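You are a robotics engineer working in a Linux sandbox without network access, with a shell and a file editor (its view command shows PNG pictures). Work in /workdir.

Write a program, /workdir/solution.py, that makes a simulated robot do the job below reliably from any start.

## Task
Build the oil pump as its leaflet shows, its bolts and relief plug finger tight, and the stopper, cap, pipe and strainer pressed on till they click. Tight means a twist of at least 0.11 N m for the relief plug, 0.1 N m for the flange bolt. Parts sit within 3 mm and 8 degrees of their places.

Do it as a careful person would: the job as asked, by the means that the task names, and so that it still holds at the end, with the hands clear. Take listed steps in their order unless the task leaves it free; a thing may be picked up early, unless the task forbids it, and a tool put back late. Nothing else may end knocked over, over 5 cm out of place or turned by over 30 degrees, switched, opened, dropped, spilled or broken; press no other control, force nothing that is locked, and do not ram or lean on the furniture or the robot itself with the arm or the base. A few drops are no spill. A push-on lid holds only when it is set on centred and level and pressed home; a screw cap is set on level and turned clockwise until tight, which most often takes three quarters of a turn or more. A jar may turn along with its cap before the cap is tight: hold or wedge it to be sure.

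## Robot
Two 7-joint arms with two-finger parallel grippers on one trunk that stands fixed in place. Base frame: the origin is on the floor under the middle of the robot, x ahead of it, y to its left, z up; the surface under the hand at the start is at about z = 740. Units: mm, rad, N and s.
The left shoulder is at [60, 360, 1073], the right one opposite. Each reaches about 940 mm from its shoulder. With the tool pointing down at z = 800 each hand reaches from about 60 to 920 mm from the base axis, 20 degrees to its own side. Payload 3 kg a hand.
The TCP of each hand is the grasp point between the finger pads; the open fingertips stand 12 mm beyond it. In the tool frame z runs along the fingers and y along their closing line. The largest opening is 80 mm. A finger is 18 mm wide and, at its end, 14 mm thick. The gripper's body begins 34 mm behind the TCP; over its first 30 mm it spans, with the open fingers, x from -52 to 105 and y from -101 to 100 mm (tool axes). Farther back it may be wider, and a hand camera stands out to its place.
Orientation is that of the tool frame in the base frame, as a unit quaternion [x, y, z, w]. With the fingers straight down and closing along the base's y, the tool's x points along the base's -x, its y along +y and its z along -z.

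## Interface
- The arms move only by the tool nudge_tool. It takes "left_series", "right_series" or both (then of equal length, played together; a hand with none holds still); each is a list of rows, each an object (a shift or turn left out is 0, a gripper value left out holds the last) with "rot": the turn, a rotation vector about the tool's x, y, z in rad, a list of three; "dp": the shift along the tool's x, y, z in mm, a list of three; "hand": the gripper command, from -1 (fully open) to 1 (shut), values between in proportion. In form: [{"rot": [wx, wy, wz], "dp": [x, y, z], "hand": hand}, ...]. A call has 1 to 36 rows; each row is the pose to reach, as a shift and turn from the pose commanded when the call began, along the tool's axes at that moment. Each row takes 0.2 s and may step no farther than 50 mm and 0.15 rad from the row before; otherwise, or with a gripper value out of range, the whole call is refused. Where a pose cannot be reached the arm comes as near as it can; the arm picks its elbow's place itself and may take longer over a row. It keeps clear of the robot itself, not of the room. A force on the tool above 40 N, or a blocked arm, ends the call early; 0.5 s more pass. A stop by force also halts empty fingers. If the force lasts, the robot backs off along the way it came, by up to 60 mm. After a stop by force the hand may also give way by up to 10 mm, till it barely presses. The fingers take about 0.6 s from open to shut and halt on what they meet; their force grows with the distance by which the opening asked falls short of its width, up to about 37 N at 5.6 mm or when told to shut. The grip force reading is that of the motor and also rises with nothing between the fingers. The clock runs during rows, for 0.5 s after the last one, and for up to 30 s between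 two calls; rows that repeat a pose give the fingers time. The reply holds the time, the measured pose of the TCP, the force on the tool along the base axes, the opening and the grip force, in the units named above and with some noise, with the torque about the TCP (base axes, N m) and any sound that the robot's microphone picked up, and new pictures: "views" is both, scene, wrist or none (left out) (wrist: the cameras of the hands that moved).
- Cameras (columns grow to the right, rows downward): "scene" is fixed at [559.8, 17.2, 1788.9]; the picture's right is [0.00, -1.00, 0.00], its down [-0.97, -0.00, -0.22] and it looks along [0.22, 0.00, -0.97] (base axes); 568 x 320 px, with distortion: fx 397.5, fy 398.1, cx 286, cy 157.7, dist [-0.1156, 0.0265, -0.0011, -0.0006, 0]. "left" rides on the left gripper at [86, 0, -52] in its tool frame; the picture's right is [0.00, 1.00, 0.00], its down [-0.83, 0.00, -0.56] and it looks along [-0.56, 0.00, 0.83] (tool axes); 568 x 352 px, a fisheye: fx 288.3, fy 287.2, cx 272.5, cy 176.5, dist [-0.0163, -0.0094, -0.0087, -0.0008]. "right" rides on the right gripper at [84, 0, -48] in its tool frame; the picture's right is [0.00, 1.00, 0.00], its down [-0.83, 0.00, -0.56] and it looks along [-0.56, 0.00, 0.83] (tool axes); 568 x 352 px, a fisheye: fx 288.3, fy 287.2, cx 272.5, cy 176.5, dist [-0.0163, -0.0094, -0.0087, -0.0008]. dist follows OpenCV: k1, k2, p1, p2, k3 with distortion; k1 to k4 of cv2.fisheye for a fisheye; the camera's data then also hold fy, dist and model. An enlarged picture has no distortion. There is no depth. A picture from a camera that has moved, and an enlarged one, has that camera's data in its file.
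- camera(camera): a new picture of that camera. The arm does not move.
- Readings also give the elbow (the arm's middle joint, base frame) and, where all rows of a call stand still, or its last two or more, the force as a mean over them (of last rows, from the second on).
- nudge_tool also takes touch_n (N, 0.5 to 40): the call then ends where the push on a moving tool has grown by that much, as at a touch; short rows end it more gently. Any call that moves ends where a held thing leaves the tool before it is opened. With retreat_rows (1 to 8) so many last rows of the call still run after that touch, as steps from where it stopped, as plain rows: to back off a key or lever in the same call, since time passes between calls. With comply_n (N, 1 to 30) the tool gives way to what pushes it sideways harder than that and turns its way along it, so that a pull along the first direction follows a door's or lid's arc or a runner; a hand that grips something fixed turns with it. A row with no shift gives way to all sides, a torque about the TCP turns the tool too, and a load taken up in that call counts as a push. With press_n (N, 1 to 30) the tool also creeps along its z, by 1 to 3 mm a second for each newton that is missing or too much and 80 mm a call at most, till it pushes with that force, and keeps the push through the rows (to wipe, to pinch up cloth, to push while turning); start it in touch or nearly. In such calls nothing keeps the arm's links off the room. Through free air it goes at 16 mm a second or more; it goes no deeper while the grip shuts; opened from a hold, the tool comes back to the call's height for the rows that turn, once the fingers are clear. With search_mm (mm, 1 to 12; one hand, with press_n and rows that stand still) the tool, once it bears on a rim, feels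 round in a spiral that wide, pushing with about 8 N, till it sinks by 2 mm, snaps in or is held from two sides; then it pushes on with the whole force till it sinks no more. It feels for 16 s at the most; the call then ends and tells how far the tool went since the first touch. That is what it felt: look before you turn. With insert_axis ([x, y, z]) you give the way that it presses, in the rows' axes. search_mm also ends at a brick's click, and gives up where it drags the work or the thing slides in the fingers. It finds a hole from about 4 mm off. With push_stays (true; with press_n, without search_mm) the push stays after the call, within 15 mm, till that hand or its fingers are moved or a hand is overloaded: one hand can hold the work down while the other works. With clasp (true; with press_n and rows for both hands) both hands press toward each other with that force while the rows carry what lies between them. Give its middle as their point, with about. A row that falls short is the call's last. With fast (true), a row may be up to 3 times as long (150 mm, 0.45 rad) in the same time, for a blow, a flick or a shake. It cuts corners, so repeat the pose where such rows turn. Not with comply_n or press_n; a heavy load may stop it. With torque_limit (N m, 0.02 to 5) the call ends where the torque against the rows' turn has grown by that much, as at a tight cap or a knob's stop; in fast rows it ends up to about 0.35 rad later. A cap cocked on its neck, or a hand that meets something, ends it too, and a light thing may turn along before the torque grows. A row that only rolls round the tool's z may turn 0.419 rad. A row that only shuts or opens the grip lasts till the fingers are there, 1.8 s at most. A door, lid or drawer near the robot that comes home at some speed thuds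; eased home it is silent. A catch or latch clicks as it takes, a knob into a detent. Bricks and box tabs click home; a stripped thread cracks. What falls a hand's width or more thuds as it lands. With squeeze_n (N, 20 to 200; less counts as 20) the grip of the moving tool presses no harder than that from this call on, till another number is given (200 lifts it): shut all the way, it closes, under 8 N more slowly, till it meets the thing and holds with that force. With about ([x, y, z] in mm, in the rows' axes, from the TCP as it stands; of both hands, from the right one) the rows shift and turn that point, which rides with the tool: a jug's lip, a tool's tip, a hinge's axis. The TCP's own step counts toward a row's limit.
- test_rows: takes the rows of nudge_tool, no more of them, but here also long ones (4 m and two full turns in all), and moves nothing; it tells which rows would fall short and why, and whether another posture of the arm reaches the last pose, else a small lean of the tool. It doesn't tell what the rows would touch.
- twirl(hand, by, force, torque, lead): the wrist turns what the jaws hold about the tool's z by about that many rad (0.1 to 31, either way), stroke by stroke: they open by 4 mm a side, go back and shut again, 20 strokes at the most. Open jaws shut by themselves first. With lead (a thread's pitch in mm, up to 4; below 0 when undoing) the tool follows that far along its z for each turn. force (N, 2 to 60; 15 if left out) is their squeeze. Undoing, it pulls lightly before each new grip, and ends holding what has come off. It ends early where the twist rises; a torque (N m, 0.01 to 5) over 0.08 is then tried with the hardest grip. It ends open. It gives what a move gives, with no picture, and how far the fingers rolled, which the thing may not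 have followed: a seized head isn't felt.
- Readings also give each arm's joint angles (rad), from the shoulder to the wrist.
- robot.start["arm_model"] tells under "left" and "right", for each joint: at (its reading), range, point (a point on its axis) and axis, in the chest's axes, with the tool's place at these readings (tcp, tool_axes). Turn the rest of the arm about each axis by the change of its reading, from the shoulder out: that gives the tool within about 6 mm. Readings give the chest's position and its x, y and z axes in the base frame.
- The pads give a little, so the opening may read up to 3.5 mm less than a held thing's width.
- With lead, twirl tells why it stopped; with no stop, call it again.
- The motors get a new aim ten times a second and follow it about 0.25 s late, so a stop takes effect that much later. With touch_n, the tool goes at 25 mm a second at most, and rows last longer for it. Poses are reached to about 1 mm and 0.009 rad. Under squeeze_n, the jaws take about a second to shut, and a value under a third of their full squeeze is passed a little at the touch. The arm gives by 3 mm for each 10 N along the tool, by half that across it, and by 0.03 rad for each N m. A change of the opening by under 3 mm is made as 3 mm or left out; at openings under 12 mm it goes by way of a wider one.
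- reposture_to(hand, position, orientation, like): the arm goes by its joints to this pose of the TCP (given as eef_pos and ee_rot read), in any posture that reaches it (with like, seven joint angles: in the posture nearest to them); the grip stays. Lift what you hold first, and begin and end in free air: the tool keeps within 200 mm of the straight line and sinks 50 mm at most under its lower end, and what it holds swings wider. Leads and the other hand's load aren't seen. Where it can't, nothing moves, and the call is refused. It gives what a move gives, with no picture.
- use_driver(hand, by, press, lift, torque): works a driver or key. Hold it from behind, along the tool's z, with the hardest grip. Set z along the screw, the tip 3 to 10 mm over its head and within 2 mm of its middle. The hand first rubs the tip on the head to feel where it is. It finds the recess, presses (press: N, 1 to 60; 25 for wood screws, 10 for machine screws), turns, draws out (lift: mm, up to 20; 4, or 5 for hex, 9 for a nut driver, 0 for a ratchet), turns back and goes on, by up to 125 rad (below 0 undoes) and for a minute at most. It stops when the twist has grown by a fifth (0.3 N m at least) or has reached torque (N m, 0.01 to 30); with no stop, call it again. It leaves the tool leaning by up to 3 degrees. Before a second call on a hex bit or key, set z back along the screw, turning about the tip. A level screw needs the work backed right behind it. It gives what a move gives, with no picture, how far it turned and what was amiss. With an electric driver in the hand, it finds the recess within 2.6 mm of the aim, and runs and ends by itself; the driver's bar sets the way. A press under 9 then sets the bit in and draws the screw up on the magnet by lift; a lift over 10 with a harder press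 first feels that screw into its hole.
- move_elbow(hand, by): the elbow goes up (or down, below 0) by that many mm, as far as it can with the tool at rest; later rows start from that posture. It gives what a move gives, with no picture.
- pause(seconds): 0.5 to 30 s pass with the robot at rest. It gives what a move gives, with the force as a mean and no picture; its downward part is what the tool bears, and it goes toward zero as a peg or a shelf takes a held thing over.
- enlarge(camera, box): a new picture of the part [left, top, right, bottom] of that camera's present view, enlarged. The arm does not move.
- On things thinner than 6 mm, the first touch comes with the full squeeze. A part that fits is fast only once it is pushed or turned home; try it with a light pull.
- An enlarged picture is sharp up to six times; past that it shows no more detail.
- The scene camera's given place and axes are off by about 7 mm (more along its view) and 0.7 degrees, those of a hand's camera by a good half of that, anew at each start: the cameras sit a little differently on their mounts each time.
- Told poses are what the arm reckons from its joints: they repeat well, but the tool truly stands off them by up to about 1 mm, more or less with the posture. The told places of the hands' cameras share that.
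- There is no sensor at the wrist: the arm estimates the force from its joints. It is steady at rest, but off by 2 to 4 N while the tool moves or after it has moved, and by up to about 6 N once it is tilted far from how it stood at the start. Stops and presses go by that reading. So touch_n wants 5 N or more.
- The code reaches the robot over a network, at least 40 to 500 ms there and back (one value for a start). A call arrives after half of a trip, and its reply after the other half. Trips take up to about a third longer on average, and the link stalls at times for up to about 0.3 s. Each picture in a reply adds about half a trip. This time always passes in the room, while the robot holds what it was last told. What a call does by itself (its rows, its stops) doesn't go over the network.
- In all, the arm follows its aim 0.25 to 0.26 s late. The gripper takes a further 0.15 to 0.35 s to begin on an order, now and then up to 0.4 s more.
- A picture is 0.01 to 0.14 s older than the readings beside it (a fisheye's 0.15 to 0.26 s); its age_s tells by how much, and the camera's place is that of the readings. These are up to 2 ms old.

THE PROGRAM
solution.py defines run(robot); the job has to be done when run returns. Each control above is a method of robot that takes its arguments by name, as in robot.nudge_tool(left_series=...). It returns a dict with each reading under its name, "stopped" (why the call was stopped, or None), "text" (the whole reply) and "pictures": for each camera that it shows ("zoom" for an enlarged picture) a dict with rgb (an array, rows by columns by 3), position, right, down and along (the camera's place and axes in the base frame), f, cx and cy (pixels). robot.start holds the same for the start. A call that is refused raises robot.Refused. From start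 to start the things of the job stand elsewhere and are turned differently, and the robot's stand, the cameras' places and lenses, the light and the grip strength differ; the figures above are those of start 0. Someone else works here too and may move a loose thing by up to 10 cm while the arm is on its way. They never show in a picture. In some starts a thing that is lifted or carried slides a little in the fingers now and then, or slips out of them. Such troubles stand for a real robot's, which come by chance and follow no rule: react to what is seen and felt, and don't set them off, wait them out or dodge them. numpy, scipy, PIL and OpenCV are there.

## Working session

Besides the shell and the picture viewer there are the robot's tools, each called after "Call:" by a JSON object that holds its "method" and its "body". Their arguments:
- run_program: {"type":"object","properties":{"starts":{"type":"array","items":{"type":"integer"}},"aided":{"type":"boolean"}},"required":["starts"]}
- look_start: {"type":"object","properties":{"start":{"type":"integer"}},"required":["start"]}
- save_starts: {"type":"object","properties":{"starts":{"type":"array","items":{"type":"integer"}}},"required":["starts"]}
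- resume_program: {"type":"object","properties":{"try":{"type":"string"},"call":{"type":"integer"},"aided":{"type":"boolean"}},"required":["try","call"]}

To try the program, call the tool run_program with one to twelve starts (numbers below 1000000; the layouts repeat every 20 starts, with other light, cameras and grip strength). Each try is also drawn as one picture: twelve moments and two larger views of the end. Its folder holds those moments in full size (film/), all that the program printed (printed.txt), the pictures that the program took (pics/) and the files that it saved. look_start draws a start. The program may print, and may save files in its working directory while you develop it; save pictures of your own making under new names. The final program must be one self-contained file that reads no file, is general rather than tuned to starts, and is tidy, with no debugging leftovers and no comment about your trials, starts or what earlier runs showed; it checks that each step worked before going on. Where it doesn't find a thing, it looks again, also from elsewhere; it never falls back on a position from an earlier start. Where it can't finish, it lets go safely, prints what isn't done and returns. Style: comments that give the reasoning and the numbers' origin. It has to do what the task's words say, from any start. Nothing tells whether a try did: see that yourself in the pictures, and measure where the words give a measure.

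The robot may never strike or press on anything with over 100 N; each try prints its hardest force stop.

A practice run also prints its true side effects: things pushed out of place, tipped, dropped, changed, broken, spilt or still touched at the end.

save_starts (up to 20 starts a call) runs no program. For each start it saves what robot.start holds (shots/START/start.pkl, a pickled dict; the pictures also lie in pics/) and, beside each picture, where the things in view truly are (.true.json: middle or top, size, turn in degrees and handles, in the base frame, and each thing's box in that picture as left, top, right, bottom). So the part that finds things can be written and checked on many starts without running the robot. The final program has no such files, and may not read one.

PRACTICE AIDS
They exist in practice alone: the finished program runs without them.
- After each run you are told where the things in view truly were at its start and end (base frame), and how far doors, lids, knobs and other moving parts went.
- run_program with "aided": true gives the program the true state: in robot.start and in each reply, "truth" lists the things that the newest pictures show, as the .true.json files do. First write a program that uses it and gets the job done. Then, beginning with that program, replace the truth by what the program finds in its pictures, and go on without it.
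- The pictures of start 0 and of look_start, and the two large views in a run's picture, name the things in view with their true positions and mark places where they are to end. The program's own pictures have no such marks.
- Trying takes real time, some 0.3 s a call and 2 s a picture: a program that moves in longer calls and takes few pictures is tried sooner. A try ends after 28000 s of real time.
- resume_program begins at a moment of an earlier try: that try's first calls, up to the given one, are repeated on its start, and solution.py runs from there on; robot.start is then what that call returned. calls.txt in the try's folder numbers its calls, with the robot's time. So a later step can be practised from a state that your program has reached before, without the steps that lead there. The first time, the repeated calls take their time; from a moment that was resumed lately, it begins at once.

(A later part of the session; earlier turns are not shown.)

```bash
cd /workdir; cat dev/src/d_arm.py dev/src/e_calib.py dev/src/f_kit.py
```

```text
# ------------------------------------------------------------------ arms

def attitude(yaw, tilt):
    """Tool axes: fingers down, the camera looking towards yaw, then the fingertips swung
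    that way by tilt.  The pads stay vertical, so upright parts can be held at any tilt."""
    return about_z(yaw) @ about_y(-tilt) @ np.diag([-1.0, 1, -1])


def finger_drop(tilt):
    """How far the lowest corner of a finger (12 beyond the TCP, 18 wide) lies under the TCP."""
    return 12 * np.cos(np.radians(tilt)) + 9 * abs(np.sin(np.radians(tilt)))


def grip_order(gap):
    return {} if gap is None else dict(hand=float(np.clip(1 - gap / 40, -1, 1)))


class Arm:
    """One arm with its camera.  It reckons in the base frame at first, and after its calibration in
    the pump's frame as its own joints and camera measure it, which takes out their steady errors."""

    def __init__(self, robot, side):
        self.robot, self.side = robot, side
        self.outward = 1 if side == "left" else -1
        model = robot.start["arm_model"][side]
        shoulder, elbow, wrist, last = np.array(model["point"])[[1, 3, 5, 6]]
        self.shoulder = shoulder + robot.start["chest position"]
        self.stretch = np.linalg.norm(elbow - shoulder) + np.linalg.norm(wrist - elbow)
        self.wrist_aside = np.linalg.norm(np.cross(wrist - last, model["axis"][6]))
        self.wrist_back = abs((wrist - model["tcp"]) @ model["axis"][6])
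        self.frame, self.fix = Pose(np.zeros(3)), np.zeros(6)
        self.clicked, self.settled = False, True
        self.read(robot.start)
        self.wide = robot.start["pictures"][side]
        self.mount = View(self.wide, self.fix, self.frame).told.seen_from(self.tool)

    def rebase(self, frame):
        self.frame, self.shoulder = frame, frame.local(self.frame.of(self.shoulder))
        self.read(self.reply)

    def read(self, reply):
        def get(name):
            return np.array(reply[f"{self.side}_{name}"], float)
        self.tool = Pose(get("eef_pos"), Rotation.from_quat(get("ee_rot")).as_matrix()).seen_from(self.frame)
        self.gap, self.force, axes = float(get("finger_gap")), get("wrist_force") @ self.frame.axes, self.tool.axes
        # The last joint tells which way round the hand has come to its yaw.
        rough = self.bearing(self.at) + self.outward * np.degrees(get("joint angles")[6])
        self.yaw = rough + wrap(np.degrees(np.arctan2(-axes[0, 1], axes[1, 1])) - rough)
        self.tilt = np.degrees(np.arctan2(axes[:, 2] @ heading(self.yaw), -axes[2, 2]))
        self.clicked |= bool(re.search("heard.*(snap|click)", reply.get("text", "")))
        self.reply = reply
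        return reply

    @property
    def at(self):
        return self.tool.at.copy()

    def bearing(self, point):
        return np.degrees(np.arctan2(*(point - self.shoulder)[1::-1]))

    def spare_reach(self, at, yaw, tilt):
        """How far the arm is from being stretched."""
        along = attitude(yaw, tilt)[:, 2]
        v = at - self.wrist_back * along - self.shoulder
        return self.stretch - np.hypot(np.linalg.norm(np.cross(v, along)) - self.wrist_aside, v @ along)

    def reaches(self, at, yaw, tilt, spare):
        """Whether there is that much reach to spare, and 15 degrees of the last joint's range."""
        return -105 < self.outward * (self.bearing(at) - yaw) < 190 and self.spare_reach(at, yaw, tilt) > spare

    def send(self, rows, **options):
        self.settled = False
        return self.read(self.robot.nudge_tool(**{f"{self.side}_series": rows}, **options))

    def turn_to(self, yaw, tilt):
        return Rotation.from_matrix(self.tool.axes.T @ attitude(yaw, tilt)).as_rotvec()

    def follow(self, stations, gap=None, step=40, **options):
        """Moves through stations (x, y, z, yaw, tilt) at step mm a row.  Gives why it was stopped, or None."""
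        path = [np.r_[self.at, self.yaw, self.tilt]]
        for station in stations:
            way = station - path[-1]
            count = int(max(np.linalg.norm(way[:3]) / step, np.hypot(*way[3:]) / 8.2)) + 1     # 0.15 rad a row
            path += list(np.linspace(path[-1], station, count + 1)[1:])
        # Twenty rows to a call keep its turn under half a circle, where a rotation vector is unambiguous.
        for chunk in np.array_split(path[1:], (len(path) + 18) // 20):
            rows = [dict(dp=self.tool.local(p[:3]).tolist(), rot=self.turn_to(*p[3:]).tolist(), **grip_order(gap))
                    for p in chunk]
            first = np.array(rows[0]["rot"])        # longer than planned if the tool stands askew
            lead_in = np.linspace(0, 1, int(np.linalg.norm(first) / 0.149) + 2)[1:-1]
            reply = self.send([dict(rot=(share * first).tolist()) for share in lead_in] + rows, **options)
            if reply["stopped"] or "out of reach" in reply["text"]:
                break
        return reply["stopped"]

    def move(self, at, yaw=None, tilt=None, **options):
        return self.follow([np.r_[at, self.yaw if yaw is None else yaw, self.tilt if tilt is None else tilt]],
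                           **options)

    def go(self, at, yaw=None, tilt=None, **options):
        """A straight move through free air that has to arrive."""
        for _ in range(2):
            stopped = self.move(at, yaw, tilt, **options)
            if not stopped and np.linalg.norm(self.at - at) < 6:
                return
        raise Trouble(f"the {self.side} hand didn't get to {np.round(at)}: {stopped or 'out of reach'}")

    def park(self, aside=300):
        """Goes up, then at least so far aside, where it hinders neither the other arm nor its camera's view."""
        x, y, z = self.frame.of(self.at)
        if abs(x - 620) > 10 or y * self.outward < aside - 10 or z < 950:
            rest = self.frame.local(vec(620, aside * self.outward, 960))
            self.go(vec(*self.at[:2], max(self.at[2], rest[2] - 30)))
            self.go(rest, -self.frame.yaw, 0, gap=80)

    def shift(self, way, count=1, **options):
        """Shifts the tool's aim, whatever load holds the tool itself off it."""
        return self.send([dict(dp=(share * way @ self.tool.axes).tolist())
                          for share in np.linspace(0, 1, count + 1)[1:]], **options)["stopped"]

    def roll(self, yaw, sink=0.0, **options):
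        """Rolls about the tool's own axis, at the 0.419 rad a row that this allows, and sinks along it."""
        turn = np.radians(self.yaw - yaw)
        return self.send([dict(rot=[0, 0, share * turn], dp=[0, 0, share * sink])
                          for share in np.linspace(0, 1, int(abs(turn) / 0.418) + 2)[1:]], **options)["stopped"]

    def trim(self, at, yaw, tilt, tolerance=0.45):
        """Small corrections until the tool stands within the tolerance.  Friction in the joints
        leaves it some 0.3 mm off its aim at random, so only part of each error is taken up."""
        for attempt in range(4):
            miss, turn = at - self.at, self.turn_to(yaw, tilt)
            if np.hypot(*miss[:2]) < tolerance + 0.08 * attempt and abs(miss[2]) < 1 and np.linalg.norm(turn) < 0.01:
                return
            gain = 0.9 if np.linalg.norm(miss) > 1.5 else 0.6
            self.send([dict(dp=(gain * miss @ self.tool.axes).tolist(), rot=(0.6 * turn).tolist())])

    def grip(self, gap, **options):
        self.send([grip_order(gap)] * 2, **options)

    def push(self, force, down_to):
        """Presses straight down in small steps until there is a click, the force is reached or the TCP is
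        down to that height, then takes the load off.  The arm gives outward as well as upward (0.12 mm/N),
        which would cock a pin in its hole, so each step also draws back and takes up any side force."""
        start, idle, outward = self.at, self.force, heading(self.bearing(self.at))
        aim = start
        for _ in range(24):
            load = self.force - idle
            DEBUG("    push", self.at - start, load)
            if self.clicked or load[2] > force or self.at[2] < down_to:
                break
            step = vec(*(0.7 * (start - self.at + 0.15 * load) - 0.45 * outward)[:2], -1.8)
            aim = aim + step
            if self.shift(step):
                return          # stopped by force: the robot gives way by itself
        self.shift(self.at - aim, 2)

    def settle(self):
        """The arm follows its aim 0.25 s late and a picture is up to 0.26 s older than its
        camera's told place, so the half second at the end of a move isn't enough."""
        if not self.settled:
            self.read(self.robot.pause(seconds=0.5))
        self.settled = True

    def look(self):
        self.settle()
        return View(self.robot.camera(camera=self.side)["pictures"][self.side], self.fix, self.frame)

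    def zoom(self, point, half):
        """An enlarged picture of what lies within half (mm) of point."""
        self.settle()
        local = self.tool.carry(self.mount).carry(Pose(np.zeros(3)).moved(self.fix)).local(point)
        size = np.array(self.wide["rgb"].shape[1::-1])
        reach = np.clip(self.wide["f"] * half / np.linalg.norm(local), 30, 170)
        middle = np.clip(lens(self.wide, local), reach, size - reach)
        box = [int(v) for v in (*(middle - reach), *(middle + reach))]
        return View(self.robot.enlarge(camera=self.side, box=box)["pictures"]["zoom"], self.fix, self.frame)


# ------------------------------------------------------------------ calibration

def spot_body(view, rough):
    """Fits the body's top in an enlarged picture, from a rough idea of its pose."""
    guesses = [Pose(rough.at + UP * dz, about_z(rough.yaw + turn)) for dz in range(-38, 39, 2) for turn in (-2, 0, 2)]
    return fit([view], BODY, scan(view, BODY, guesses, 30)[0][1], range(6), reaches=(2.5, 1.5, 1, 0.7))


def find_body(arm):
    """Searches the table for the body's top.  The camera may sit 15 mm off along its view,
    which makes the top seem that much higher or lower."""
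    for x, y in ((650, 100), (650, 250), (600, 0), (480, 200)):
        arm.go(vec(x, y * arm.outward, 1020), 0, 0)
        view = arm.look()
        guesses = [Pose(vec(x + 60, (y - 50) * arm.outward, TABLE_Z + 62 + dz), about_z(yaw))
                   for dz in range(-20, 21, 10) for yaw in range(-90, 90, 5)]
        share, pose = best(fit([view], BODY, p, (0, 1, 2, 5), reaches=(3, 2, 1.5))
                           for _, p in scan(view, BODY, guesses, 220, count=3))
        DEBUG("body", share, pose.at, pose.yaw)
        if share > 0.4 and spot_body(arm.zoom(pose.at, 82), pose)[0] > 0.55:
            return pose
    raise Trouble("the pump body isn't in sight")


def calibrate(arm, rough):
    """Finds the camera's true mounting and the pump's pose together, from pictures of the
    body's top with the hand turned (for the offset across the tool) and tilted (along it)."""
    bearing = arm.bearing(rough.at)
    near = rough.at - heading(bearing) * max(20, apart(rough.at, arm.shoulder) - 780)
    sightings = []
    for turn, tilt, ahead in ((0, 0, 0), (-75, 0, 0), (0, 25, 0), (0, -15, -30), (75, 0, 0), (150, 0, 0)):
        yaw = bearing - arm.outward * turn
        arm.go(near + heading(bearing) * ahead + UP * (90 + tilt), yaw, tilt)
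        view = arm.zoom(rough.at, 82)
        share, seen = spot_body(view, rough)
        DEBUG("  body", turn, tilt, share)
        if share > 0.5:
            edges = visible(view, BODY, seen, np.inf)
            px, across, found = view.seek_edges(edges, 3)
            sightings.append((view, seen.local(edges[found, :3]), px[found], across[found]))
    if len(sightings) < 4:
        raise Trouble(f"the {arm.side} camera doesn't show the pump body clearly")

    def misses(x):
        pump = Pose(x[6:9], about_z(x[9]))
        return np.concatenate([((v.correct(x[:6]).pixels(pump.of(p)) - px) * across).sum(1)
                               for v, p, px, across in sightings])
    x = np.r_[arm.fix, rough.at, rough.yaw]
    for loss in ("soft_l1", "cauchy"):
        result = least_squares(misses, x, loss=loss, x_scale=[1, 1, 1, 0.01, 0.01, 0.01, 1, 1, 1, 1])
        x = result.x
    if np.median(abs(result.fun)) > 1:
        raise Trouble(f"the {arm.side} camera's pictures of the pump body disagree")
    arm.fix = x[:6]
    # The top is the same both ways round: the relief tower tells the ends apart.
    view = arm.look()
    ends = [Pose(x[6:9], about_z(wrap(x[9] + turn))) for turn in (0, 180)]
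    arm.rebase(max(ends, key=lambda end: support([view], TOWER_SHAPE, Pose(end.of((*TOWER, TOWER_TOP))))))
    DEBUG("calib", arm.side, arm.fix[:3], np.degrees(arm.fix[3:]), arm.frame.at, arm.frame.yaw, len(sightings), np.median(abs(result.fun)))


# ------------------------------------------------------------------ the kit

@dataclass(eq=False)
class Part:
    """Levels are those of the part's top, in the pump's frame."""
    name: str
    shape: object
    floor: float            # the level of what it stands in or on in the kit
    height: float           # how much of it shows there
    width: float            # between the pads
    bite: float             # how far the fingertips go below its top
    seat: tuple             # where its top belongs
    rest: float             # the level to which it goes in without force
    sure: float             # the level under which it is guided and may be let go
    joint: str = "loose"    # or "tight", "snap", "thread"
    pitch: float = 0.0
    home: Pose = None       # where it was first seen
    pose: Pose = None       # where it was last seen
    entered: bool = False

    @property
    def hidden(self):
        return self.shape in (PLUNGER, SPRING)

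    @property
    def flat(self):
        return isinstance(self.shape, Plate)

    def middle(self, pose):
        return pose.of((0, 0, -self.shape.length / 2))

    def depth(self, pose):
        """How far below its top its edges can be counted on to show."""
        return self.height if pose.lean < 30 else np.inf

    def in_seat(self, pose):
        """Whether it is in its seat: right down if it goes in loosely, else far enough to be pressed or screwed."""
        highest = self.seat[2] + 1.8 if self.joint == "loose" else self.sure + 1
        return (apart(pose.at, self.seat) < 2 and self.seat[2] - 2 < pose.at[2] < highest
                and pose.lean < (2 if self.flat else 6))


def kit():
    """The parts in the leaflet's order.  The short gear goes before the long one, whose shaft would be in the way."""
    return [
        Part("short gear", SHORT_GEAR, TRAY, 42, 12, 17, (0, -GEAR_OFFSET, 20), 20, 26),
        Part("long gear", LONG_GEAR, TRAY, 82, 12, 22, (0, GEAR_OFFSET, 60), 60, 66),
        *[Part(f"dowel {k}", DOWEL, TRAY, 15, 8, 8, (*hole, 11.5), 15, 20.5, "tight")
          for k, hole in enumerate(DOWEL_HOLES, 1)],
        Part("relief plunger", PLUNGER, TRAY, 16, 14, 8, (*TOWER, -10), 31, 38.5),
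        Part("relief spring", SPRING, TRAY, 17, 12, 8, (*TOWER, 13), 31, 39.5),
        Part("relief plug", PLUG, TRAY, 14, 19, 9.5, (*TOWER, 34.8), 40.5, 41.5, "thread", 1.5),
        Part("gasket", GASKET, RAILS, 2, 38, 5, (0, 0, 2.2), 7, 8.5),
        Part("cover", COVER, MAT, 26, 60, 11, (0, 0, 28), 28, 31),
        *[Part(f"flange bolt {k}", BOLT, TRAY, 25, 13, 7.5, (*hole, 25), 32.7, 40, "thread", 1.25)
          for k, hole in enumerate(BOLT_HOLES, 1)],
        Part("stopper", STOPPER, TRAY, 12, 18, 9, (*OUTLET, 32), 33, 35.5, "snap"),
        Part("collar", COLLAR, MAT, 10, 22, 8, (0, GEAR_OFFSET, 38.5), 38.5, 55),
        Part("sprocket", SPROCKET, MAT, 11, 43, 9, (0, GEAR_OFFSET, 49.4), 49.4, 56),
        Part("cap", CAP, MAT, 14, 20, 11, (0, GEAR_OFFSET, 64.2), 65.2, 70, "snap"),
        Part("pipe", PIPE, TRAY, 61, 16, 20, (*INLET, 77.3), 78.3, 81.5, "snap"),
        Part("strainer", STRAINER, MAT, 23.8, 44.4, 11, (*INLET, 90.7), 91.7, 95, "snap"),
    ]


# ------------------------------------------------------------------ room to move

@lru_cache(maxsize=None)
def hand_points(gap):
    """A lattice that fills the hand at this opening, in tool axes."""
    g = gap / 2
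    boxes = [
        ((-9, g, -8), (9, g + 14, 12)),                 # finger
        ((-10.5, g + 4, -20), (10.5, g + 21, -8)),      # its crank
        ((-10.5, g + 10, -34), (10.5, g + 26, -20)),
        ((-18, 0, -70), (18, 101, -34)),                # body
        ((-52, 0, -80), (-18, 18, -44)),                # box on its back
        ((62, 0, -70), (115, 17, -34)),                 # camera
        ((-55, 0, -190), (55, 55, -100)),               # wrist
    ]
    spacings = (4, 5, 5, 7, 7, 7, 18)                   # no obstacle is thinner than a dowel
    half = np.vstack([list(product(*(np.linspace(a, b, int(np.ceil((b - a) / spacing)) + 1) for a, b in zip(*box))))
                      for box, spacing in zip(boxes, spacings)])
    return np.vstack([half, half * (1, -1, 1)])


def block(x, y, z):
    return np.array(list(product(x, y, [z])), float)


# The body, the relief tower, the web between them and the base plate.
PUMP = [BODY.skin, TOWER_SHAPE.skin + (*TOWER, TOWER_TOP), block((-7, 7), (-90, -55), -8),
        block((-65, 65), (-121, 78), BASE)]


class Relief:
    """The height of everything on the table, in cells of a mm.  Things are given as clouds of points."""
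    corner = vec(-330, -600)

    def __init__(self, floor, things):
        heights = np.full((600, 1200), floor, np.float32)
        slices = [(level, p[p[:, 2] > level - 0.3, :2]) for p in things for level in np.unique(np.round(2 * p[:, 2])) / 2]
        for level, points in sorted(slices, key=lambda s: s[0]):
            if level > floor:
                cells = np.int32(np.round(points - self.corner))[:, ::-1]
                cv2.fillConvexPoly(heights, cv2.convexHull(np.ascontiguousarray(cells)), float(level))
        self.widened = {0: heights}

    def under(self, points, margin=0):
        """The greatest height within margin of each point."""
        if margin not in self.widened:
            disc = cv2.getStructuringElement(cv2.MORPH_ELLIPSE, (2 * margin + 1,) * 2)
            self.widened[margin] = cv2.dilate(self.widened[0], disc)
        cells = np.clip(np.round(points[..., :2] - self.corner), 0, (599, 1199)).astype(int)
        return self.widened[margin][cells[..., 0], cells[..., 1]]

    def rise(self, points, margin):
        """By how much the points have to go up to be clear; negative if they are."""
        return np.max(self.under(points, margin) - points[..., 2])


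def strain(arm, relief, at, yaw, tilt, gap):
    """How awkward a pose of the hand is, and how much higher it has to stay to touch nothing.
    The weights put room beside the hand first, then a clear view, spare reach and an upright tool."""
    if not arm.reaches(at, yaw, tilt, 12):
        return np.inf, 0.0
    tool = Pose(at, attitude(yaw, tilt))
    hand = tool.of(hand_points(gap))
    shy = max(0.0, relief.rise(hand, 0) + 0.8)
    crowding = sum(np.clip(relief.rise(hand, margin) - shy, 0, 4) for margin in (1, 3, 6, 10))
    blind = relief.rise(tool.of(np.linspace((14, 0, 0), arm.mount.at, 25)), 3) > shy
    spare = min(arm.spare_reach(at, yaw, tilt), 35)
    return 2.5 * crowding + 12 * blind - 0.4 * spare + 0.5 * abs(tilt) + 0.04 * abs(yaw - arm.bearing(at)), shy
```

```bash
cd /workdir; cat dev/src/g_bench.py
```

```text
# ------------------------------------------------------------------ finding things

def centred(shape, middle, axes):
    return Pose(middle + axes[:, 2] * shape.length / 2, axes)


def resting(shape, middle, axes, floor):
    """The pose of a shape that rests on a level floor with its middle over a point."""
    pose = centred(shape, middle, axes)
    return pose.shifted(UP * (floor - pose.of(shape.skin)[:, 2].min()))


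def spins(shape):
    """Turns about its axis that show a shape to within 2.5 mm."""
    return np.arange(0, shape.period, min(shape.period / 4, np.degrees(2.5 / shape.radius))) if shape.period else [0]


def stances(shape, lean):
    """The axes that a shape may have at this lean, in steps that show its ends to within 1.2 mm."""
    if lean % 180 == 0:
        return [about_y(lean) @ about_z(spin) for spin in spins(shape)]
    step = min(12, np.degrees(2.4 / (shape.length / 2)))
    return [about_z(to) @ about_y(lean) @ about_z(shape.lying_spin) for to in np.arange(0, 360, step)]


def likeness(views, part, pose, free, **options):
    """Fits the part to the views and rates the result by both its edges and its colour."""
    share, pose = fit(views, part.shape, pose, free, part.depth(pose), **options)
    colour = np.mean([tint(view, part.shape, pose, part.depth(pose)) for view in views])
    return share * min(1, colour / 0.4), pose


def landed(part, pose, eye, relief):
    """One picture gives no depth: slides a glimpsed part along the line of sight to where it would rest."""
    middle, skin = part.middle(pose), pose.of(part.shape.skin)
    shifts = np.arange(110 - middle[2], MAT - middle[2], -2)[:, None] * (eye - middle) / (eye - middle)[2]
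    ground = np.argmax(np.r_[relief.under(middle + shifts) > (middle + shifts)[:, 2], True])
    for shift in shifts[:ground][::-1]:
        if np.mean(relief.under(skin + shift) > skin[:, 2] + shift[2] + 1) < 0.1:
            return pose.shifted(shift)
    return pose


def stands_out(part, pose, relief):
    """Whether a fair share of the part is above all that is known to be there, unlike a hole or another part."""
    skin = pose.of(part.shape.skin)
    return np.percentile(skin[:, 2] - relief.under(skin), 75) > min(4, part.shape.length / 4)


def near_any(point, others):
    return any(np.linalg.norm(point - other) < 9 for other in others)


def crossing(eyes, points):
    """Where the lines of sight from the eyes through the points come closest."""
    across = [np.eye(3) - np.outer(d, d) for d in unit(np.subtract(points, eyes))]
    return np.linalg.solve(sum(across), sum(a @ eye for a, eye in zip(across, eyes)))


def recognise(views, part, rough, eye, relief):
    """The likeness and pose of a part that was glimpsed from eye, by two close views.  A glimpse
    often has the place right and the attitude wrong, so every way to lie or lean is tried again."""
    shape, middle, window = part.shape, part.middle(rough), 55 if part.flat else 28
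    rise = (eye - middle) / (eye - middle)[2]       # it may stand in a hole, and so lie deeper than it seemed
    guesses = [rough.shifted(dz * rise) for dz in range(-21, 13, 3)]
    for lean in (15, 30, 45) if part.flat else (0, *shape.leans(), *range(15, 90, 15 if shape.length > 40 else 30)):
        poses = [centred(shape, middle, axes) for axes in stances(shape, lean)]
        if part.flat:       # a plate that tips over keeps its heading
            poses = [centred(shape, middle, p.axes @ about_z(rough.yaw - p.leans_to)) for p in poses]
        elif lean % 180 and shape.period:
            poses = [Pose(p.at, p.axes @ about_z(k * shape.period / 4)) for p in poses for k in range(4)]
        way = landed(part, poses[0], eye, relief).at - poses[0].at
        poses = [p.shifted(way + dz * rise) for p in poses for dz in (0, -shape.radius / 2)]
        for _, pose in scan(views[0], shape, poses, window, part.depth(poses[0]), 3):
            _, other = scan(views[1], shape, [pose], window, part.depth(pose))[0]
            point = crossing([view.camera.at for view in views], [part.middle(pose), part.middle(other)])
            guesses += [pose, centred(shape, point, pose.axes)]
    reaches = (8, 6, 4)[:3 * part.flat] + (3, 2, 1.2, 0.7, 0.4)
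    share, pose = best(likeness(views, part, guess, range(6), reaches=reaches) for guess in guesses)
    # Edges tell the lean only roughly; on a flat it is known from the shape.
    lean = min([0, *shape.leans()], key=lambda angle: abs(angle - pose.lean))
    if abs(lean - pose.lean) < (1 if part.flat else 18):
        axes = about_z(pose.leans_to) @ about_y(lean - pose.lean) @ about_z(-pose.leans_to) @ pose.axes
        level = best(likeness(views, part, centred(shape, part.middle(pose) + dz * UP, axes), (0, 1, 2, 5))
                     for dz in (-2, 0, 2))
        skin = level[1].of(shape.skin)
        rests = abs(np.min(skin[:, 2]) - np.median(relief.under(skin))) < 2.5
        if level[0] > (0.6 if rests else 0.85) * share:
            return level
    return share, pose


class Bench:
    """What stands where, and how the hands get round it."""

    def __init__(self, robot):
        self.arms = Arm(robot, "left"), Arm(robot, "right")
        self.parts = kit()
        # The leaflet leans back behind the mat; a ramp at its steepest keeps the hands off it.
        self.fixtures = [block((x, 300), (-600, 600), 3 * (x - 150)) for x in range(140, 240, 8)]

    def relief(self, floor=MAT, without=None):
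        parts = [p.pose.of(p.shape.skin) for p in self.parts if p.pose and p is not without]
        return Relief(floor, PUMP + self.fixtures + parts)

    def travel(self, arm, at, yaw, tilt, gap=None, load=None, via=()):
        """Takes the hand to at, over whatever is in the way.  A load (points in tool axes) goes as low
        as it safely can, so that it wouldn't fall far, and stops 8 mm over what lies beneath at."""
        wrist = arm.frame.of(at - arm.wrist_back * attitude(yaw, tilt)[:, 2])
        for other in self.arms:
            if other is not arm:        # the robot keeps its wrists some 250 mm apart
                other.park(max(300, other.outward * wrist[1] + 280))
        empty = load is None
        body = np.vstack([hand_points(int(max(arm.gap, gap or 0)) + 2)] + ([] if empty else [load]))
        corners = np.array([arm.at[:2], *via, at[:2]])
        run = np.r_[0, np.cumsum(np.linalg.norm(np.diff(corners, axis=0), axis=1))]
        count = int(max(run[-1] / 24, np.hypot(yaw - arm.yaw, tilt - arm.tilt) / 8)) + 2
        way = np.linspace((0, 0, 0, arm.yaw, arm.tilt), (0, 0, 0, yaw, tilt), count)
        way[:, :2] = np.column_stack([np.interp(np.linspace(0, run[-1], count), run, c) for c in corners.T])
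        for station in way[1:-1]:       # while it turns, the hand may have to draw back to stay within reach
            low = vec(*station[:2], min(arm.at[2], at[2]))
            station[:3] -= heading(arm.bearing(low)) * max(0, 12 - arm.spare_reach(low, *station[3:]))
        relief = self.relief(floor=MAT + 22)        # a part that has been moved unseen is no higher than this
        need = np.array([relief.rise(Pose(p[:3], attitude(*p[3:])).of(body), 10) + (14 if empty else 8) for p in way])
        last = at[2] if empty else need[-1]
        need = maximum_filter1d(need, 3)
        need[0] = max(need[0], arm.at[2])
        if empty:
            need = np.maximum(need, np.linspace(arm.at[2], last, count))
        way[:, 2] = np.minimum(np.maximum.accumulate(need), np.maximum.accumulate(need[::-1])[::-1])
        goal = np.r_[at[:2], last, yaw, tilt]
        if gap is not None and abs(gap - arm.gap) > 6 and way[0, 2] > arm.at[2] + 3:
            arm.go(way[0, :3])          # up before the fingers move
        # The first and last stations are given twice, or the arm would cut those corners.
        stopped = arm.follow([way[0], *way, way[-1], goal], gap, step=40 if empty else 30)
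        if not stopped and 3 < np.linalg.norm(arm.at - goal[:3]) < 20:
            stopped = arm.follow([goal])
        if stopped or np.linalg.norm(arm.at - goal[:3]) > 6:
            raise Trouble(f"the {arm.side} hand didn't get to {np.round(goal[:3])}: {stopped or 'out of reach'}")

    def overlook(self, arm, spot, yaw, half=78):
        """Pictures of a square of 300 mm round spot: the whole view, then nine enlarged tiles, each with its middle."""
        middles = [vec(*spot[:2], -25) + about_z(yaw) @ (dx, dy, 0) for dx in (-95, 0, 95) for dy in (-100, 0, 100)]
        self.travel(arm, middles[4] - 55 * heading(yaw) + 175 * UP, yaw, 0, gap=80)
        return [(arm.look(), middles[4])] + [(arm.zoom(middle, half), middle) for middle in middles]

    def sightings(self, part, tiles, poses, count, relief=None):
        """The best places for the part in the tiles that no other part has, as (likeness, pose, eye).  poses
        gives the poses to try at a tile's middle; with a relief, their level is only a first guess."""
        shape, found = part.shape, []
        for view, middle in tiles[:1] if part.flat else tiles[1:]:
            tried = poses(middle)
            places = scan(view, shape, tried, 150 if part.flat else 52, part.depth(tried[0]), 2 + count // 4)
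            found += [(score, pose, view) for score, pose in places if not self.taken(part, pose)]
        rated = []
        for _, pose, view in sorted(found, key=lambda f: -f[0])[:count]:
            eye, free = view.camera.at, (0, 1, 3, 4, 5) if pose.lean > 10 else (0, 1, 5) if shape.period else (0, 1)
            if relief and part.flat:    # a plate is big enough for its size to tell its level and slant
                rated.append((*likeness([view], part, pose, range(6), reaches=(8, 6, 4, 3, 2, 1.2)), eye))
            else:
                rated.append((*likeness([view], part, landed(part, pose, eye, relief) if relief else pose, free), eye))
        return rated

    def taken(self, part, pose):
        """Whether another part is known to stand at this place in the kit."""
        return any(apart(part.middle(pose), p.middle(p.pose)) < min(p.shape.radius, 45) + 3
                   for p in self.parts if p.pose and p is not part and not p.entered)

    def survey(self):
        """Calibrates both hands on the pump body and finds the parts on either side of it."""
        left, right = self.arms
        right.park()
        calibrate(left, find_body(left))
        left.park()
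        calibrate(right, left.frame)
        right.park()
        sides = [self.overlook(arm, vec(-20, 275 * np.sign(arm.shoulder[1])), 0) for arm in self.arms[::-1]]
        found = []
        for part in {p.shape: p for p in self.parts}.values():
            def standing(middle):
                return [Pose(vec(*middle[:2], part.floor + part.height), about_z(spin)) for spin in spins(part.shape)]
            alike = sum(p.shape is part.shape for p in self.parts)
            found += [(*seen, part.shape) for tiles in sides for seen in self.sightings(part, tiles, standing, alike + 5)]
        # The clearest sightings choose first: each gear looks fairly like the other one, too.
        for share, pose, _, shape in sorted(found, key=lambda f: -f[0]):
            part = next((p for p in self.parts if p.shape is shape and not p.pose), None)
            if part and share > 0.3 and not self.taken(part, pose):
                part.home = part.pose = pose
                DEBUG("found", part.name, share, pose.at, pose.yaw)
                if shape is GASKET:     # it lies on two rails
                    self.fixtures += [pose.of(block((-34, 34), (y - 3, y + 3), -2)) for y in (-38, 38)]
        holes = np.array([p.pose.at for p in self.parts if p.pose and p.floor == TRAY])
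        if len(holes):      # the tray has a rim of 33 mm round its holes
            self.fixtures.append(block(*zip(holes.min(0)[:2] - 33, holes.max(0)[:2] + 33), TRAY))

    def close_views(self, target, half, count):
        """Enlarged pictures of a point from as many clear directions, at least 50 degrees apart, by one hand.
        For a point far out, the hand stands back and tilts."""
        relief, options = self.relief(), []
        for arm, yaw, tilt, back in product(self.arms, range(-210, 211, 15), (0, 15, 30), (15, 65)):
            tool = Pose(target + UP * (20 + half + max(0, tilt - 15)) - back * heading(yaw), attitude(yaw, tilt))
            if arm.reaches(tool.at, yaw, tilt, 20):
                lift = max(0, relief.rise(tool.of(hand_points(80)), 10) + 14)
                sight = np.linspace(target, tool.of(arm.mount.at) + UP * lift, 40)[3:]
                cost = 0.3 * (lift + tilt + back) + 3 * max(0, relief.rise(sight, 3))
                cost += 0.05 * (abs(yaw - arm.bearing(target)) + apart(arm.at, target))
                options.append((cost, arm, tool.at + UP * lift, yaw, tilt))
        views = []
        for _ in range(count):
            if not options:
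                raise Trouble(f"no hand gets a view of {np.round(target)}")
            _, arm, at, yaw, tilt = cheapest(options)
            self.travel(arm, at, yaw, tilt, gap=80)
            views.append(arm.zoom(target, half))
            options = [(o[0] + 10 * (abs(wrap(o[3] - yaw)) < 70), *o[1:]) for o in options
                       if o[1] is arm and abs(wrap(o[3] - yaw)) > 50]
        return views

    def examine(self, part, rough, eye):
        """Takes a close look from two sides at what was glimpsed from eye.  Gives its likeness and its pose."""
        shape, middle = part.shape, part.middle(rough)
        views = self.close_views(middle - 4 * unit(eye - middle), max(shape.radius, shape.length / 2) + 22, 2)
        return recognise(views, part, rough, eye, self.relief())

    def glimpses(self, part, tiles, tried):
        """Untried places in the tiles where the part may be, upright, lying or leaning."""
        shape, relief, seen = part.shape, self.relief(), []
        for lean in [0] if part.flat else [0, *shape.leans(), 30, 60]:
            def poses(middle):
                # A plate may even hang on the long shaft; the rest can't lie higher than on the cover's boss.
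                top = 60 if part.flat else min(28, relief.under(middle, 45))
                return [resting(shape, middle, axes, floor) for axes in stances(shape, lean)
                        for floor in np.arange(MAT + 6, top + 8, 14 if shape.radius > 15 else 28)]
            seen += [(share, pose, eye) for share, pose, eye in self.sightings(part, tiles, poses, 8, relief)
                     if share > 0.2 and not self.taken(part, pose) and not near_any(part.middle(pose), tried)]
            if seen and best(seen)[0] > 0.6:
                break
        return seen

    def find(self, part, near):
        """Looks for a part that isn't where it was: round near first, then all over the bench, from two sides.
        Gives its pose, or None."""
        grid = sorted((vec(-20, y, 0) for y in (-330, -110, 110, 330)), key=lambda spot: apart(spot, near))
        towards_pump = np.degrees(np.arctan2(-near[1], max(-near[0], 0)))
        looks = [(near, towards_pump), (near, 0.0)] + [(spot, yaw) for spot in grid for yaw in (0, -80 * np.sign(spot[1]))]
        relief, tried = self.relief(), []
        # What has fallen onto the pump is hard to make out from afar, so the spot under near gets a close look, too.
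        fallen = 0.45, centred(part.shape, vec(*near[:2], relief.under(near) + 10), np.eye(3)), near + 200 * UP
        for spot, yaw in looks:
            arm = min(self.arms, key=lambda a: apart(a.shoulder, spot))
            spot = spot - heading(arm.bearing(spot)) * max(0, apart(arm.shoulder, spot) - 770)
            tiles, enough = self.overlook(arm, spot, yaw, max(78, 55 + part.shape.length / 2)), len(tried) + 4
            for glimpse, rough, eye in sorted([fallen, *self.glimpses(part, tiles, tried)], key=lambda g: -g[0]):
                if len(tried) == enough:
                    break
                if near_any(part.middle(rough), tried):
                    continue
                tried.append(part.middle(rough))
                with suppress(Trouble):     # a false glimpse may lie out of reach
                    share, pose = self.examine(part, rough, eye)
                    DEBUG("  examined", glimpse, rough.at, rough.lean, share, pose.at, pose.lean, pose.leans_to, stands_out(part, pose, relief), TRUTH(self.arms[0], part, pose))
                    if share > 0.45 and stands_out(part, pose, relief):
                        # Where both ends are alike, the one nearer the robot is the handier top.
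                        flip = part.shape.two_way and pose.lean > 80 and pose.axes[0, 2] > 0
                        return centred(part.shape, part.middle(pose), pose.axes * (1, -1, -1)) if flip else pose
        return None

    def follow_pump(self):
        """The pump stands loose.  If it has been shifted, the frame goes with it and the rest stays behind."""
        lids = [Part("body", BODY, MAT, 40, 0, 0, (0, 0, 0), 0, 0)] + [p for p in self.parts if p.flat and p.entered]
        lid, seat = lids[-1], vec(*lids[-1].seat)
        view, = self.close_views(seat, 130, 1)
        guesses = [Pose(seat, about_z(yaw)) for yaw in range(-30, 31, 3)]
        share, seen = fit([view], lid.shape, scan(view, lid.shape, guesses, 100)[0][1], (0, 1, 5))
        DEBUG("  pump", share, seen.at, seen.yaw)
        if share < 0.45 or max(apart(seen.at, seat), abs(seen.yaw)) < 2:
            return
        share, seen = self.examine(lid, seen, view.camera.at)
        if share > 0.45 and abs(seen.at[2] - seat[2]) < 2:
            moved = Pose(vec(*seen.at[:2], 0), about_z(seen.yaw))
            DEBUG("  PUMP MOVED", share, moved.at, moved.yaw)
            for arm in self.arms:
                arm.rebase(arm.frame.carry(moved))
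            self.fixtures = [moved.local(points) for points in self.fixtures]
            for part in self.parts:
                if not part.entered:
                    part.home, part.pose = (pose and pose.seen_from(moved) for pose in (part.home, part.pose))
```

```bash
cd /workdir; sed -n 1,270p dev/src/h_job.py
```

```text
# ------------------------------------------------------------------ planning a grip

@dataclass
class Pinch:
    point: np.ndarray       # the point of the part that comes midway between the pads
    depth: float            # how far the fingertips reach under it
    width: float
    yaws: np.ndarray
    seats: bool = False     # whether the part can be set in from there
    cost: float = 0.0


@dataclass
class Grip:
    arm: Arm
    pinch: Pinch
    at: np.ndarray
    yaw: float
    tilt: float

    def held(self, pose):
        return pose.seen_from(Pose(self.at, attitude(self.yaw, self.tilt)))

    def righting_tilt(self, pose):
        """The tilt at which the hand holds a part upright that it has taken in this pose."""
        axes = self.held(pose).axes
        return np.degrees(np.arctan2(-axes[0, 2], -axes[2, 2]))

    def like(self, other):
        return (self.arm is other.arm and apart(self.at, other.at) < 15
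                and abs(self.yaw - other.yaw) < 25 and abs(self.tilt - other.tilt) < 8)


PLUG_START = 48     # the plug only stands in the mouth until it has been turned so far that its thread has caught


def every(step):
    return np.arange(-360, 361, step)


def pinches(part):
    """The ways to pinch the part as it is."""
    pose, shape = part.pose, part.shape
    if shape is GASKET:
        # Its lobes leave no room beside the shafts: take it across its waist, from cusp (13.3) to edge (51.4),
        # set back by 0.6 so that the slanting inner finger passes midway between the shafts.
        level = pose.lean < 1.5
        waist = [Pinch(pose.of((x, -0.6 * side, 0)), part.bite, part.width, pose.yaw + 90 * side + every(360),
                       seats=level, cost=0 if level else 30) for x in (-32.35, 32.35) for side in (-1, 1)]
        # Flat on the mat or askew, it may be taken between a lobe and an end, to be put back on its rails.
        slant = np.radians(pose.lean)
        return waist + [Pinch(pose.of((0, y, 0)), 5 + 12 * np.sin(slant), 21.4 * np.cos(slant), pose.yaw + every(180))
                        for y in (-48.8, 48.8)]
    if shape is COVER:      # by the ends of its boss, or across it
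        return [Pinch(pose.at, part.bite, part.width, pose.yaw + every(180), pose.lean < 10),
                Pinch(pose.at, part.bite, 24, pose.yaw + 90 + every(180))]
    if pose.lean < 10:
        return [Pinch(pose.at, part.bite, part.width, pose.yaw + every(60 if part.pitch else 10), True)]
    # A slanting finger spans 15 mm along the part: it has to miss flanges and teeth, and be near a long part's middle.
    down = {PLUG: -3, BOLT: -3, SHORT_GEAR: 4, LONG_GEAR: 30, PIPE: 25, STRAINER: 3}.get(shape, 0)
    yaws = pose.leans_to + every(180 if pose.lean < 170 else 20)
    ways = [Pinch(pose.of((0, 0, -down)), 9, part.width, yaws, True),
            Pinch(pose.of((0, 0, 1 - shape.length)), 7 if pose.lean < 170 else 4.5, 2 * shape.profile[-2, 0], yaws, cost=10)]
    # In a tight corner any grab round its middle will do; the pads turn it into line.
    for turn in range(0, 180, 30):
        closing = heading(pose.leans_to + turn + 90)
        across = (pose.of(shape.skin) - part.middle(pose)) @ closing
        if np.ptp(across) < 70:
            point = part.middle(pose) + closing * (across.max() + across.min()) / 2
            ways.append(Pinch(point, 7, np.ptp(across), pose.leans_to + turn + every(180), cost=40 if turn else 20))
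    return ways


def grips(arm, part, relief):
    """The best grips of one hand for each pinch and tilt, as (cost, grip)."""
    tilts = (0, 4, 8, 12, 15, 18, 22)
    if part.pose.lean >= 10:
        tilts = (-50, -45, -35, -25, -12, 0, 12) + (25, 38) * part.flat
    for pinch, tilt, aside in product(pinches(part), tilts, (0, -6, 6)):
        options = []
        for yaw in pinch.yaws:
            at = pinch.point + aside * heading(yaw) + UP * (finger_drop(tilt) - pinch.depth)
            cost, shy = strain(arm, relief, at, yaw, tilt, int(pinch.width) + 8)
            if np.isfinite(cost) and pinch.depth - shy > (2.5 if pinch.seats else min(2.5, part.shape.length / 2)):
                shy = min(shy, pinch.depth - 2.5)       # for the thin gasket the fingertips go right down to the mat
                grip = Grip(arm, replace(pinch, depth=pinch.depth - shy), at + UP * shy, yaw, tilt)
                askew = part.flat * max(0, 158 - grip.held(part.pose).lean)       # the fingers off square with a plate
                options.append((cost + pinch.cost + 4 * (shy + askew) + 5 * abs(aside), grip))
        yield from sorted(options, key=lambda option: option[0])[:3 if aside == 0 else 1]


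def seatings(part, grip, relief, phase):
    """The ways to hold the part upright at its seat from this grip, as (cost, (top, yaw, tilt)).
    phase is the yaw that the part needs there."""
    held, tilt, period = grip.held(part.pose), grip.righting_tilt(part.pose), part.shape.period
    if not grip.pinch.seats or not -25 < tilt < 57:
        return
    yaws = every(10)
    if period and not part.pitch:
        yaws = every(period) + phase - Pose(held.at, attitude(0, tilt) @ held.axes).yaw
    top, sweep = vec(*part.seat[:2], part.rest), (0, 16, 32, PLUG_START) if part.shape is PLUG else (0,)
    for yaw in yaws:
        cost, shy = np.max([strain(grip.arm, relief, top - attitude(y, tilt) @ held.at, y, tilt, int(grip.pinch.width) + 6)
                            for y in yaw - np.array(sweep)], axis=0)
        if np.isfinite(cost) and part.rest + shy <= part.sure:
            yield cost + 2 * shy + 0.03 * abs(yaw - grip.yaw), (top + UP * shy, yaw, tilt)


def layings(part, grip, relief):
    """The ways to lay the part down from this grip, as (cost, (top, yaw, tilt), the pose in which it comes to rest).
    A plate goes back to its place in the kit.  The rest goes to the free mat round the pump, as it is or tipped
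    upwards, and best with its top towards the robot, where the hand has room to slant down to it."""
    arm, shape, held = grip.arm, part.shape, grip.held(part.pose)
    if part.flat and part.home:
        places, floor, tilts = [part.home.at], part.floor, [grip.tilt, grip.righting_tilt(part.pose)]
        yaws = grip.yaw + wrap(part.home.yaw - part.pose.yaw, shape.period) + every(360)
    else:
        front = -85 - shape.length / 2      # 20 mm from the base plate
        places, floor = [vec(front, y, 0) for y in (-130, -60, 10, 110)] + [vec(-10, -200, 0), vec(-20, 117, 0)], MAT
        tilts, yaws = [grip.tilt] + [20, 27] * bool(grip.tilt < -20), grip.yaw + every(30)
    for spot, yaw, tilt in product(places, yaws, tilts):
        if not arm.reaches(spot, yaw, tilt, 0):
            continue
        laid = resting(shape, spot, attitude(yaw, tilt) @ held.axes, floor + 0.5)
        cost, shy = strain(arm, relief, laid.at - attitude(yaw, tilt) @ held.at, yaw, tilt, int(grip.pinch.width) + 8)
        if np.isfinite(cost) and shy < 8 and relief.rise(laid.of(shape.skin), 10) < 0:
            lean = min([0, *shape.leans()], key=lambda angle: abs(angle - laid.lean))
            towards = 30 * round(laid.leans_to / 30) * bool(lean)
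            cost += 4 * shy + 0.03 * abs(yaw - grip.yaw) + abs(lean - laid.lean) + 0.2 * bool(lean) * (180 - abs(towards))
            outcome = part.home if part.flat else resting(shape, spot, about_z(towards) @ about_y(lean), floor)
            yield cost, (laid.at + UP * shy, yaw, tilt), outcome


# ------------------------------------------------------------------ the job

class Job(Bench):
    def __init__(self, robot):
        super().__init__(robot)
        self.holding = None     # the part in a hand, with its grip and its pose in the tool's axes
        self.tried = []         # the grips that were tried on the present part

    def options(self, part, relief):
        """The grips on the part as (cost, grip), and the ways to set it in from them as (cost, grip, goal)."""
        # A grip that has failed once may have been unlucky; after that, others go first.
        picks = [(cost + 80 * max(0, sum(map(grip.like, self.tried)) - 1), grip)
                 for arm in self.arms for cost, grip in grips(arm, part, relief)]
        # The gears mesh when they are turned from the leaflet's phase by opposite angles.
        phase = -self.parts[0].pose.yaw if part.shape is LONG_GEAR else 0.0
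        return picks, [(cost + more, grip, goal) for cost, grip in picks for more, goal in seatings(part, grip, relief, phase)]

    def plan(self, part):
        """The best grip, its goal (top, yaw, tilt) and whether that is the seat; if not, it is a handier place."""
        relief = self.relief(without=part)
        picks, direct = self.options(part, relief)
        if direct:
            return *cheapest(direct)[1:], True
        # What counts is whether it can be set in from the new place, or else at least be tipped up from there.
        by_tilt = {(grip.arm, grip.tilt): (cost, grip) for cost, grip in sorted(picks, key=lambda pick: -pick[0])}
        ways = [(cost + more, grip, *way) for cost, grip in by_tilt.values() for more, *way in layings(part, grip, relief)]
        choice, outlook = (np.inf,), {}
        for cost, grip, goal, outcome in sorted(ways, key=lambda way: way[0]):
            key = tuple(np.round(outcome.of(UP), 1))
            if cost < choice[0] and key not in outlook and len(outlook) < 60:
                picks, direct = self.options(replace(part, pose=outcome), relief)
                tips = outcome.lean < 170 and any(g.tilt < -40 for _, g in picks)
                outlook[key] = 0 if direct else 150 if tips else 300
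            choice = cheapest([choice, (cost + outlook.get(key, np.inf), grip, goal)])
        if np.isinf(choice[0]):
            raise Trouble(f"the {part.name} lies where no hand can take it")
        return *choice[1:], False

    def take(self, part, grip):
        """Measures the part from afar and from just above it, then picks it up."""
        arm, pinch, shape, planned = grip.arm, grip.pinch, part.shape, part.pose
        depth, free = part.depth(planned), (0, 1, 5) if shape.period or planned.lean > 10 else (0, 1)

        def glance(pose):
            lying = planned.lean > 30
            view = arm.zoom(part.middle(pose) if lying else pose.at - 5 * UP, max(shape.radius, lying * shape.length / 2) + 18)
            share, pose = best(fit([view], shape, pose.shifted(d * heading(grip.yaw)), free, depth) for d in (-3, 0, 3))
            DEBUG("  glance", share, pose.at - planned.at)
            if share < 0.3:
                raise Trouble(f"the {part.name} has been moved", planned.at)
            return view, pose

        def aim(pose):
            turn = Rotation.from_matrix(pose.axes @ planned.axes.T).as_rotvec(degrees=True)[2]
            return vec(*pose.at[:2], planned.at[2]) + about_z(turn) @ (grip.at - planned.at), grip.yaw + turn

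        self.travel(arm, grip.at + 80 * UP, grip.yaw, grip.tilt, gap=min(80, pinch.width + 32))
        far, seen = glance(planned)
        at, yaw = aim(seen)
        arm.go(at + UP * (pinch.depth + 6 + (planned.lean > 10) * shape.radius), yaw, grip.tilt, gap=pinch.width + 9, step=25)
        near, _ = glance(seen)
        share, both = fit([far, near], shape, seen, (2, *free), depth)
        seen = both if abs(both.at[2] - seen.at[2]) < 1.6 else seen
        at, yaw = aim(seen)
        DEBUG("  both", share, both.at - planned.at, yaw - grip.yaw, TRUTH(arm, part, seen))
        self.lower(arm, at, yaw, grip.tilt)
        if arm.at[2] > at[2] + pinch.depth - 1:
            arm.go(at + 50 * UP, step=15)
            raise Trouble(f"the fingers met something at the {part.name}", planned.at)
        arm.trim(vec(*at[:2], max(at[2], arm.at[2] - 1)), yaw, grip.tilt, 0.8)
        arm.grip(0, squeeze_n=20 if shape in (GASKET, SPRING) else 200)       # those two would buckle
        held = seen.seen_from(arm.tool)
        held.at[1] -= arm.tool.local(seen.of(planned.local(pinch.point)))[1]    # the pads centre it
        if not pinch.seats:
            pinch.width = min(pinch.width, arm.gap + 2)     # it may have turned between the pads
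        grip.at, grip.yaw, part.pose, self.holding = arm.at, yaw, None, (part, grip, held)
        DEBUG("  grip", arm.at - at, arm.gap, arm.force)
        arm.move(arm.at + 20 * UP, step=10)
        self.check_grip()

    def lower(self, arm, at, yaw, tilt):
        """Goes down to at, or until something is touched.  The force reading jumps by several N in free
        air too, so a stop well short is tried again more firmly."""
        for touch in (8, 14):
            stopped = arm.move(at, yaw, tilt, step=4, touch_n=touch)
            DEBUG("  lower", touch, bool(stopped), arm.at - at, arm.force, arm.gap)
            if not stopped or arm.at[2] < at[2] + 1.5 or arm.gap < 2:
                return

    def check_grip(self):
        part, grip, held = self.holding
        if grip.arm.gap < max(grip.pinch.width - 5, 2):       # the pads give by up to 3.5 mm
            self.holding = None
            raise Trouble(f"the {part.name} slipped out of the fingers", grip.arm.tool.of(held.at))

    def carry(self, top, yaw, tilt):
        """Brings the held part over a place.  It goes round the front of the pump rather than across it."""
        part, grip, held = self.holding
        arm, start = grip.arm, grip.arm.at
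        across = start[1] * top[1] < 0 and abs(start[1]) > 100 and abs(top[1]) > 30
        via = [(-95, 80 * np.sign(start[1])), (-95, top[1])] if across else []
        at = top - attitude(yaw, tilt) @ held.at
        try:
            self.travel(arm, at, yaw, tilt, load=held.of(part.shape.skin), via=via)
        finally:
            self.check_grip()
        arm.trim(vec(*at[:2], arm.at[2]), yaw, tilt)
        self.check_grip()

    def let_go(self):
        part, grip, held = self.holding
        arm = grip.arm
        pose, self.holding = arm.tool.carry(held), None
        arm.grip(grip.pinch.width + 7)
        arm.move(arm.at + UP * (pose.of(part.shape.skin)[:, 2].max() - arm.at[2] + finger_drop(arm.tilt) + 14), step=12)
        return pose

    def put_down(self, top, yaw, tilt):
        """Sets the held part down anywhere but in its seat.  Gives where."""
        _, grip, held = self.holding
        self.carry(top, yaw, tilt)
        self.lower(grip.arm, top - attitude(yaw, tilt) @ held.at, yaw, tilt)
        return self.let_go().at

    def put_back(self):
        _, grip, held = self.holding
        return self.put_down(Pose(grip.at, attitude(grip.yaw, grip.tilt)).of(held.at), grip.yaw, grip.tilt)

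    def allow_for_slide(self):
        """A part may have slid down between the pads on the way: a picture tells by how much."""
        part, grip, held = self.holding
        shape, pose = part.shape, grip.arm.tool.carry(held)
        view = grip.arm.zoom(pose.at - UP * min(shape.length, 50) / 2, max(shape.radius, min(shape.length, 50) / 2) + 14)
        share, seen = best(fit([view], shape, pose.shifted(-dz * UP), (2,)) for dz in (0, 2, 4, 6))
        DEBUG("  in hand", share, seen.at[2] - pose.at[2], grip.arm.gap, TRUTH(grip.arm, part, pose))
        if share > 0.35 and seen.at[2] < pose.at[2] - 1.2:
            held.at = grip.arm.tool.local(seen.at)
```

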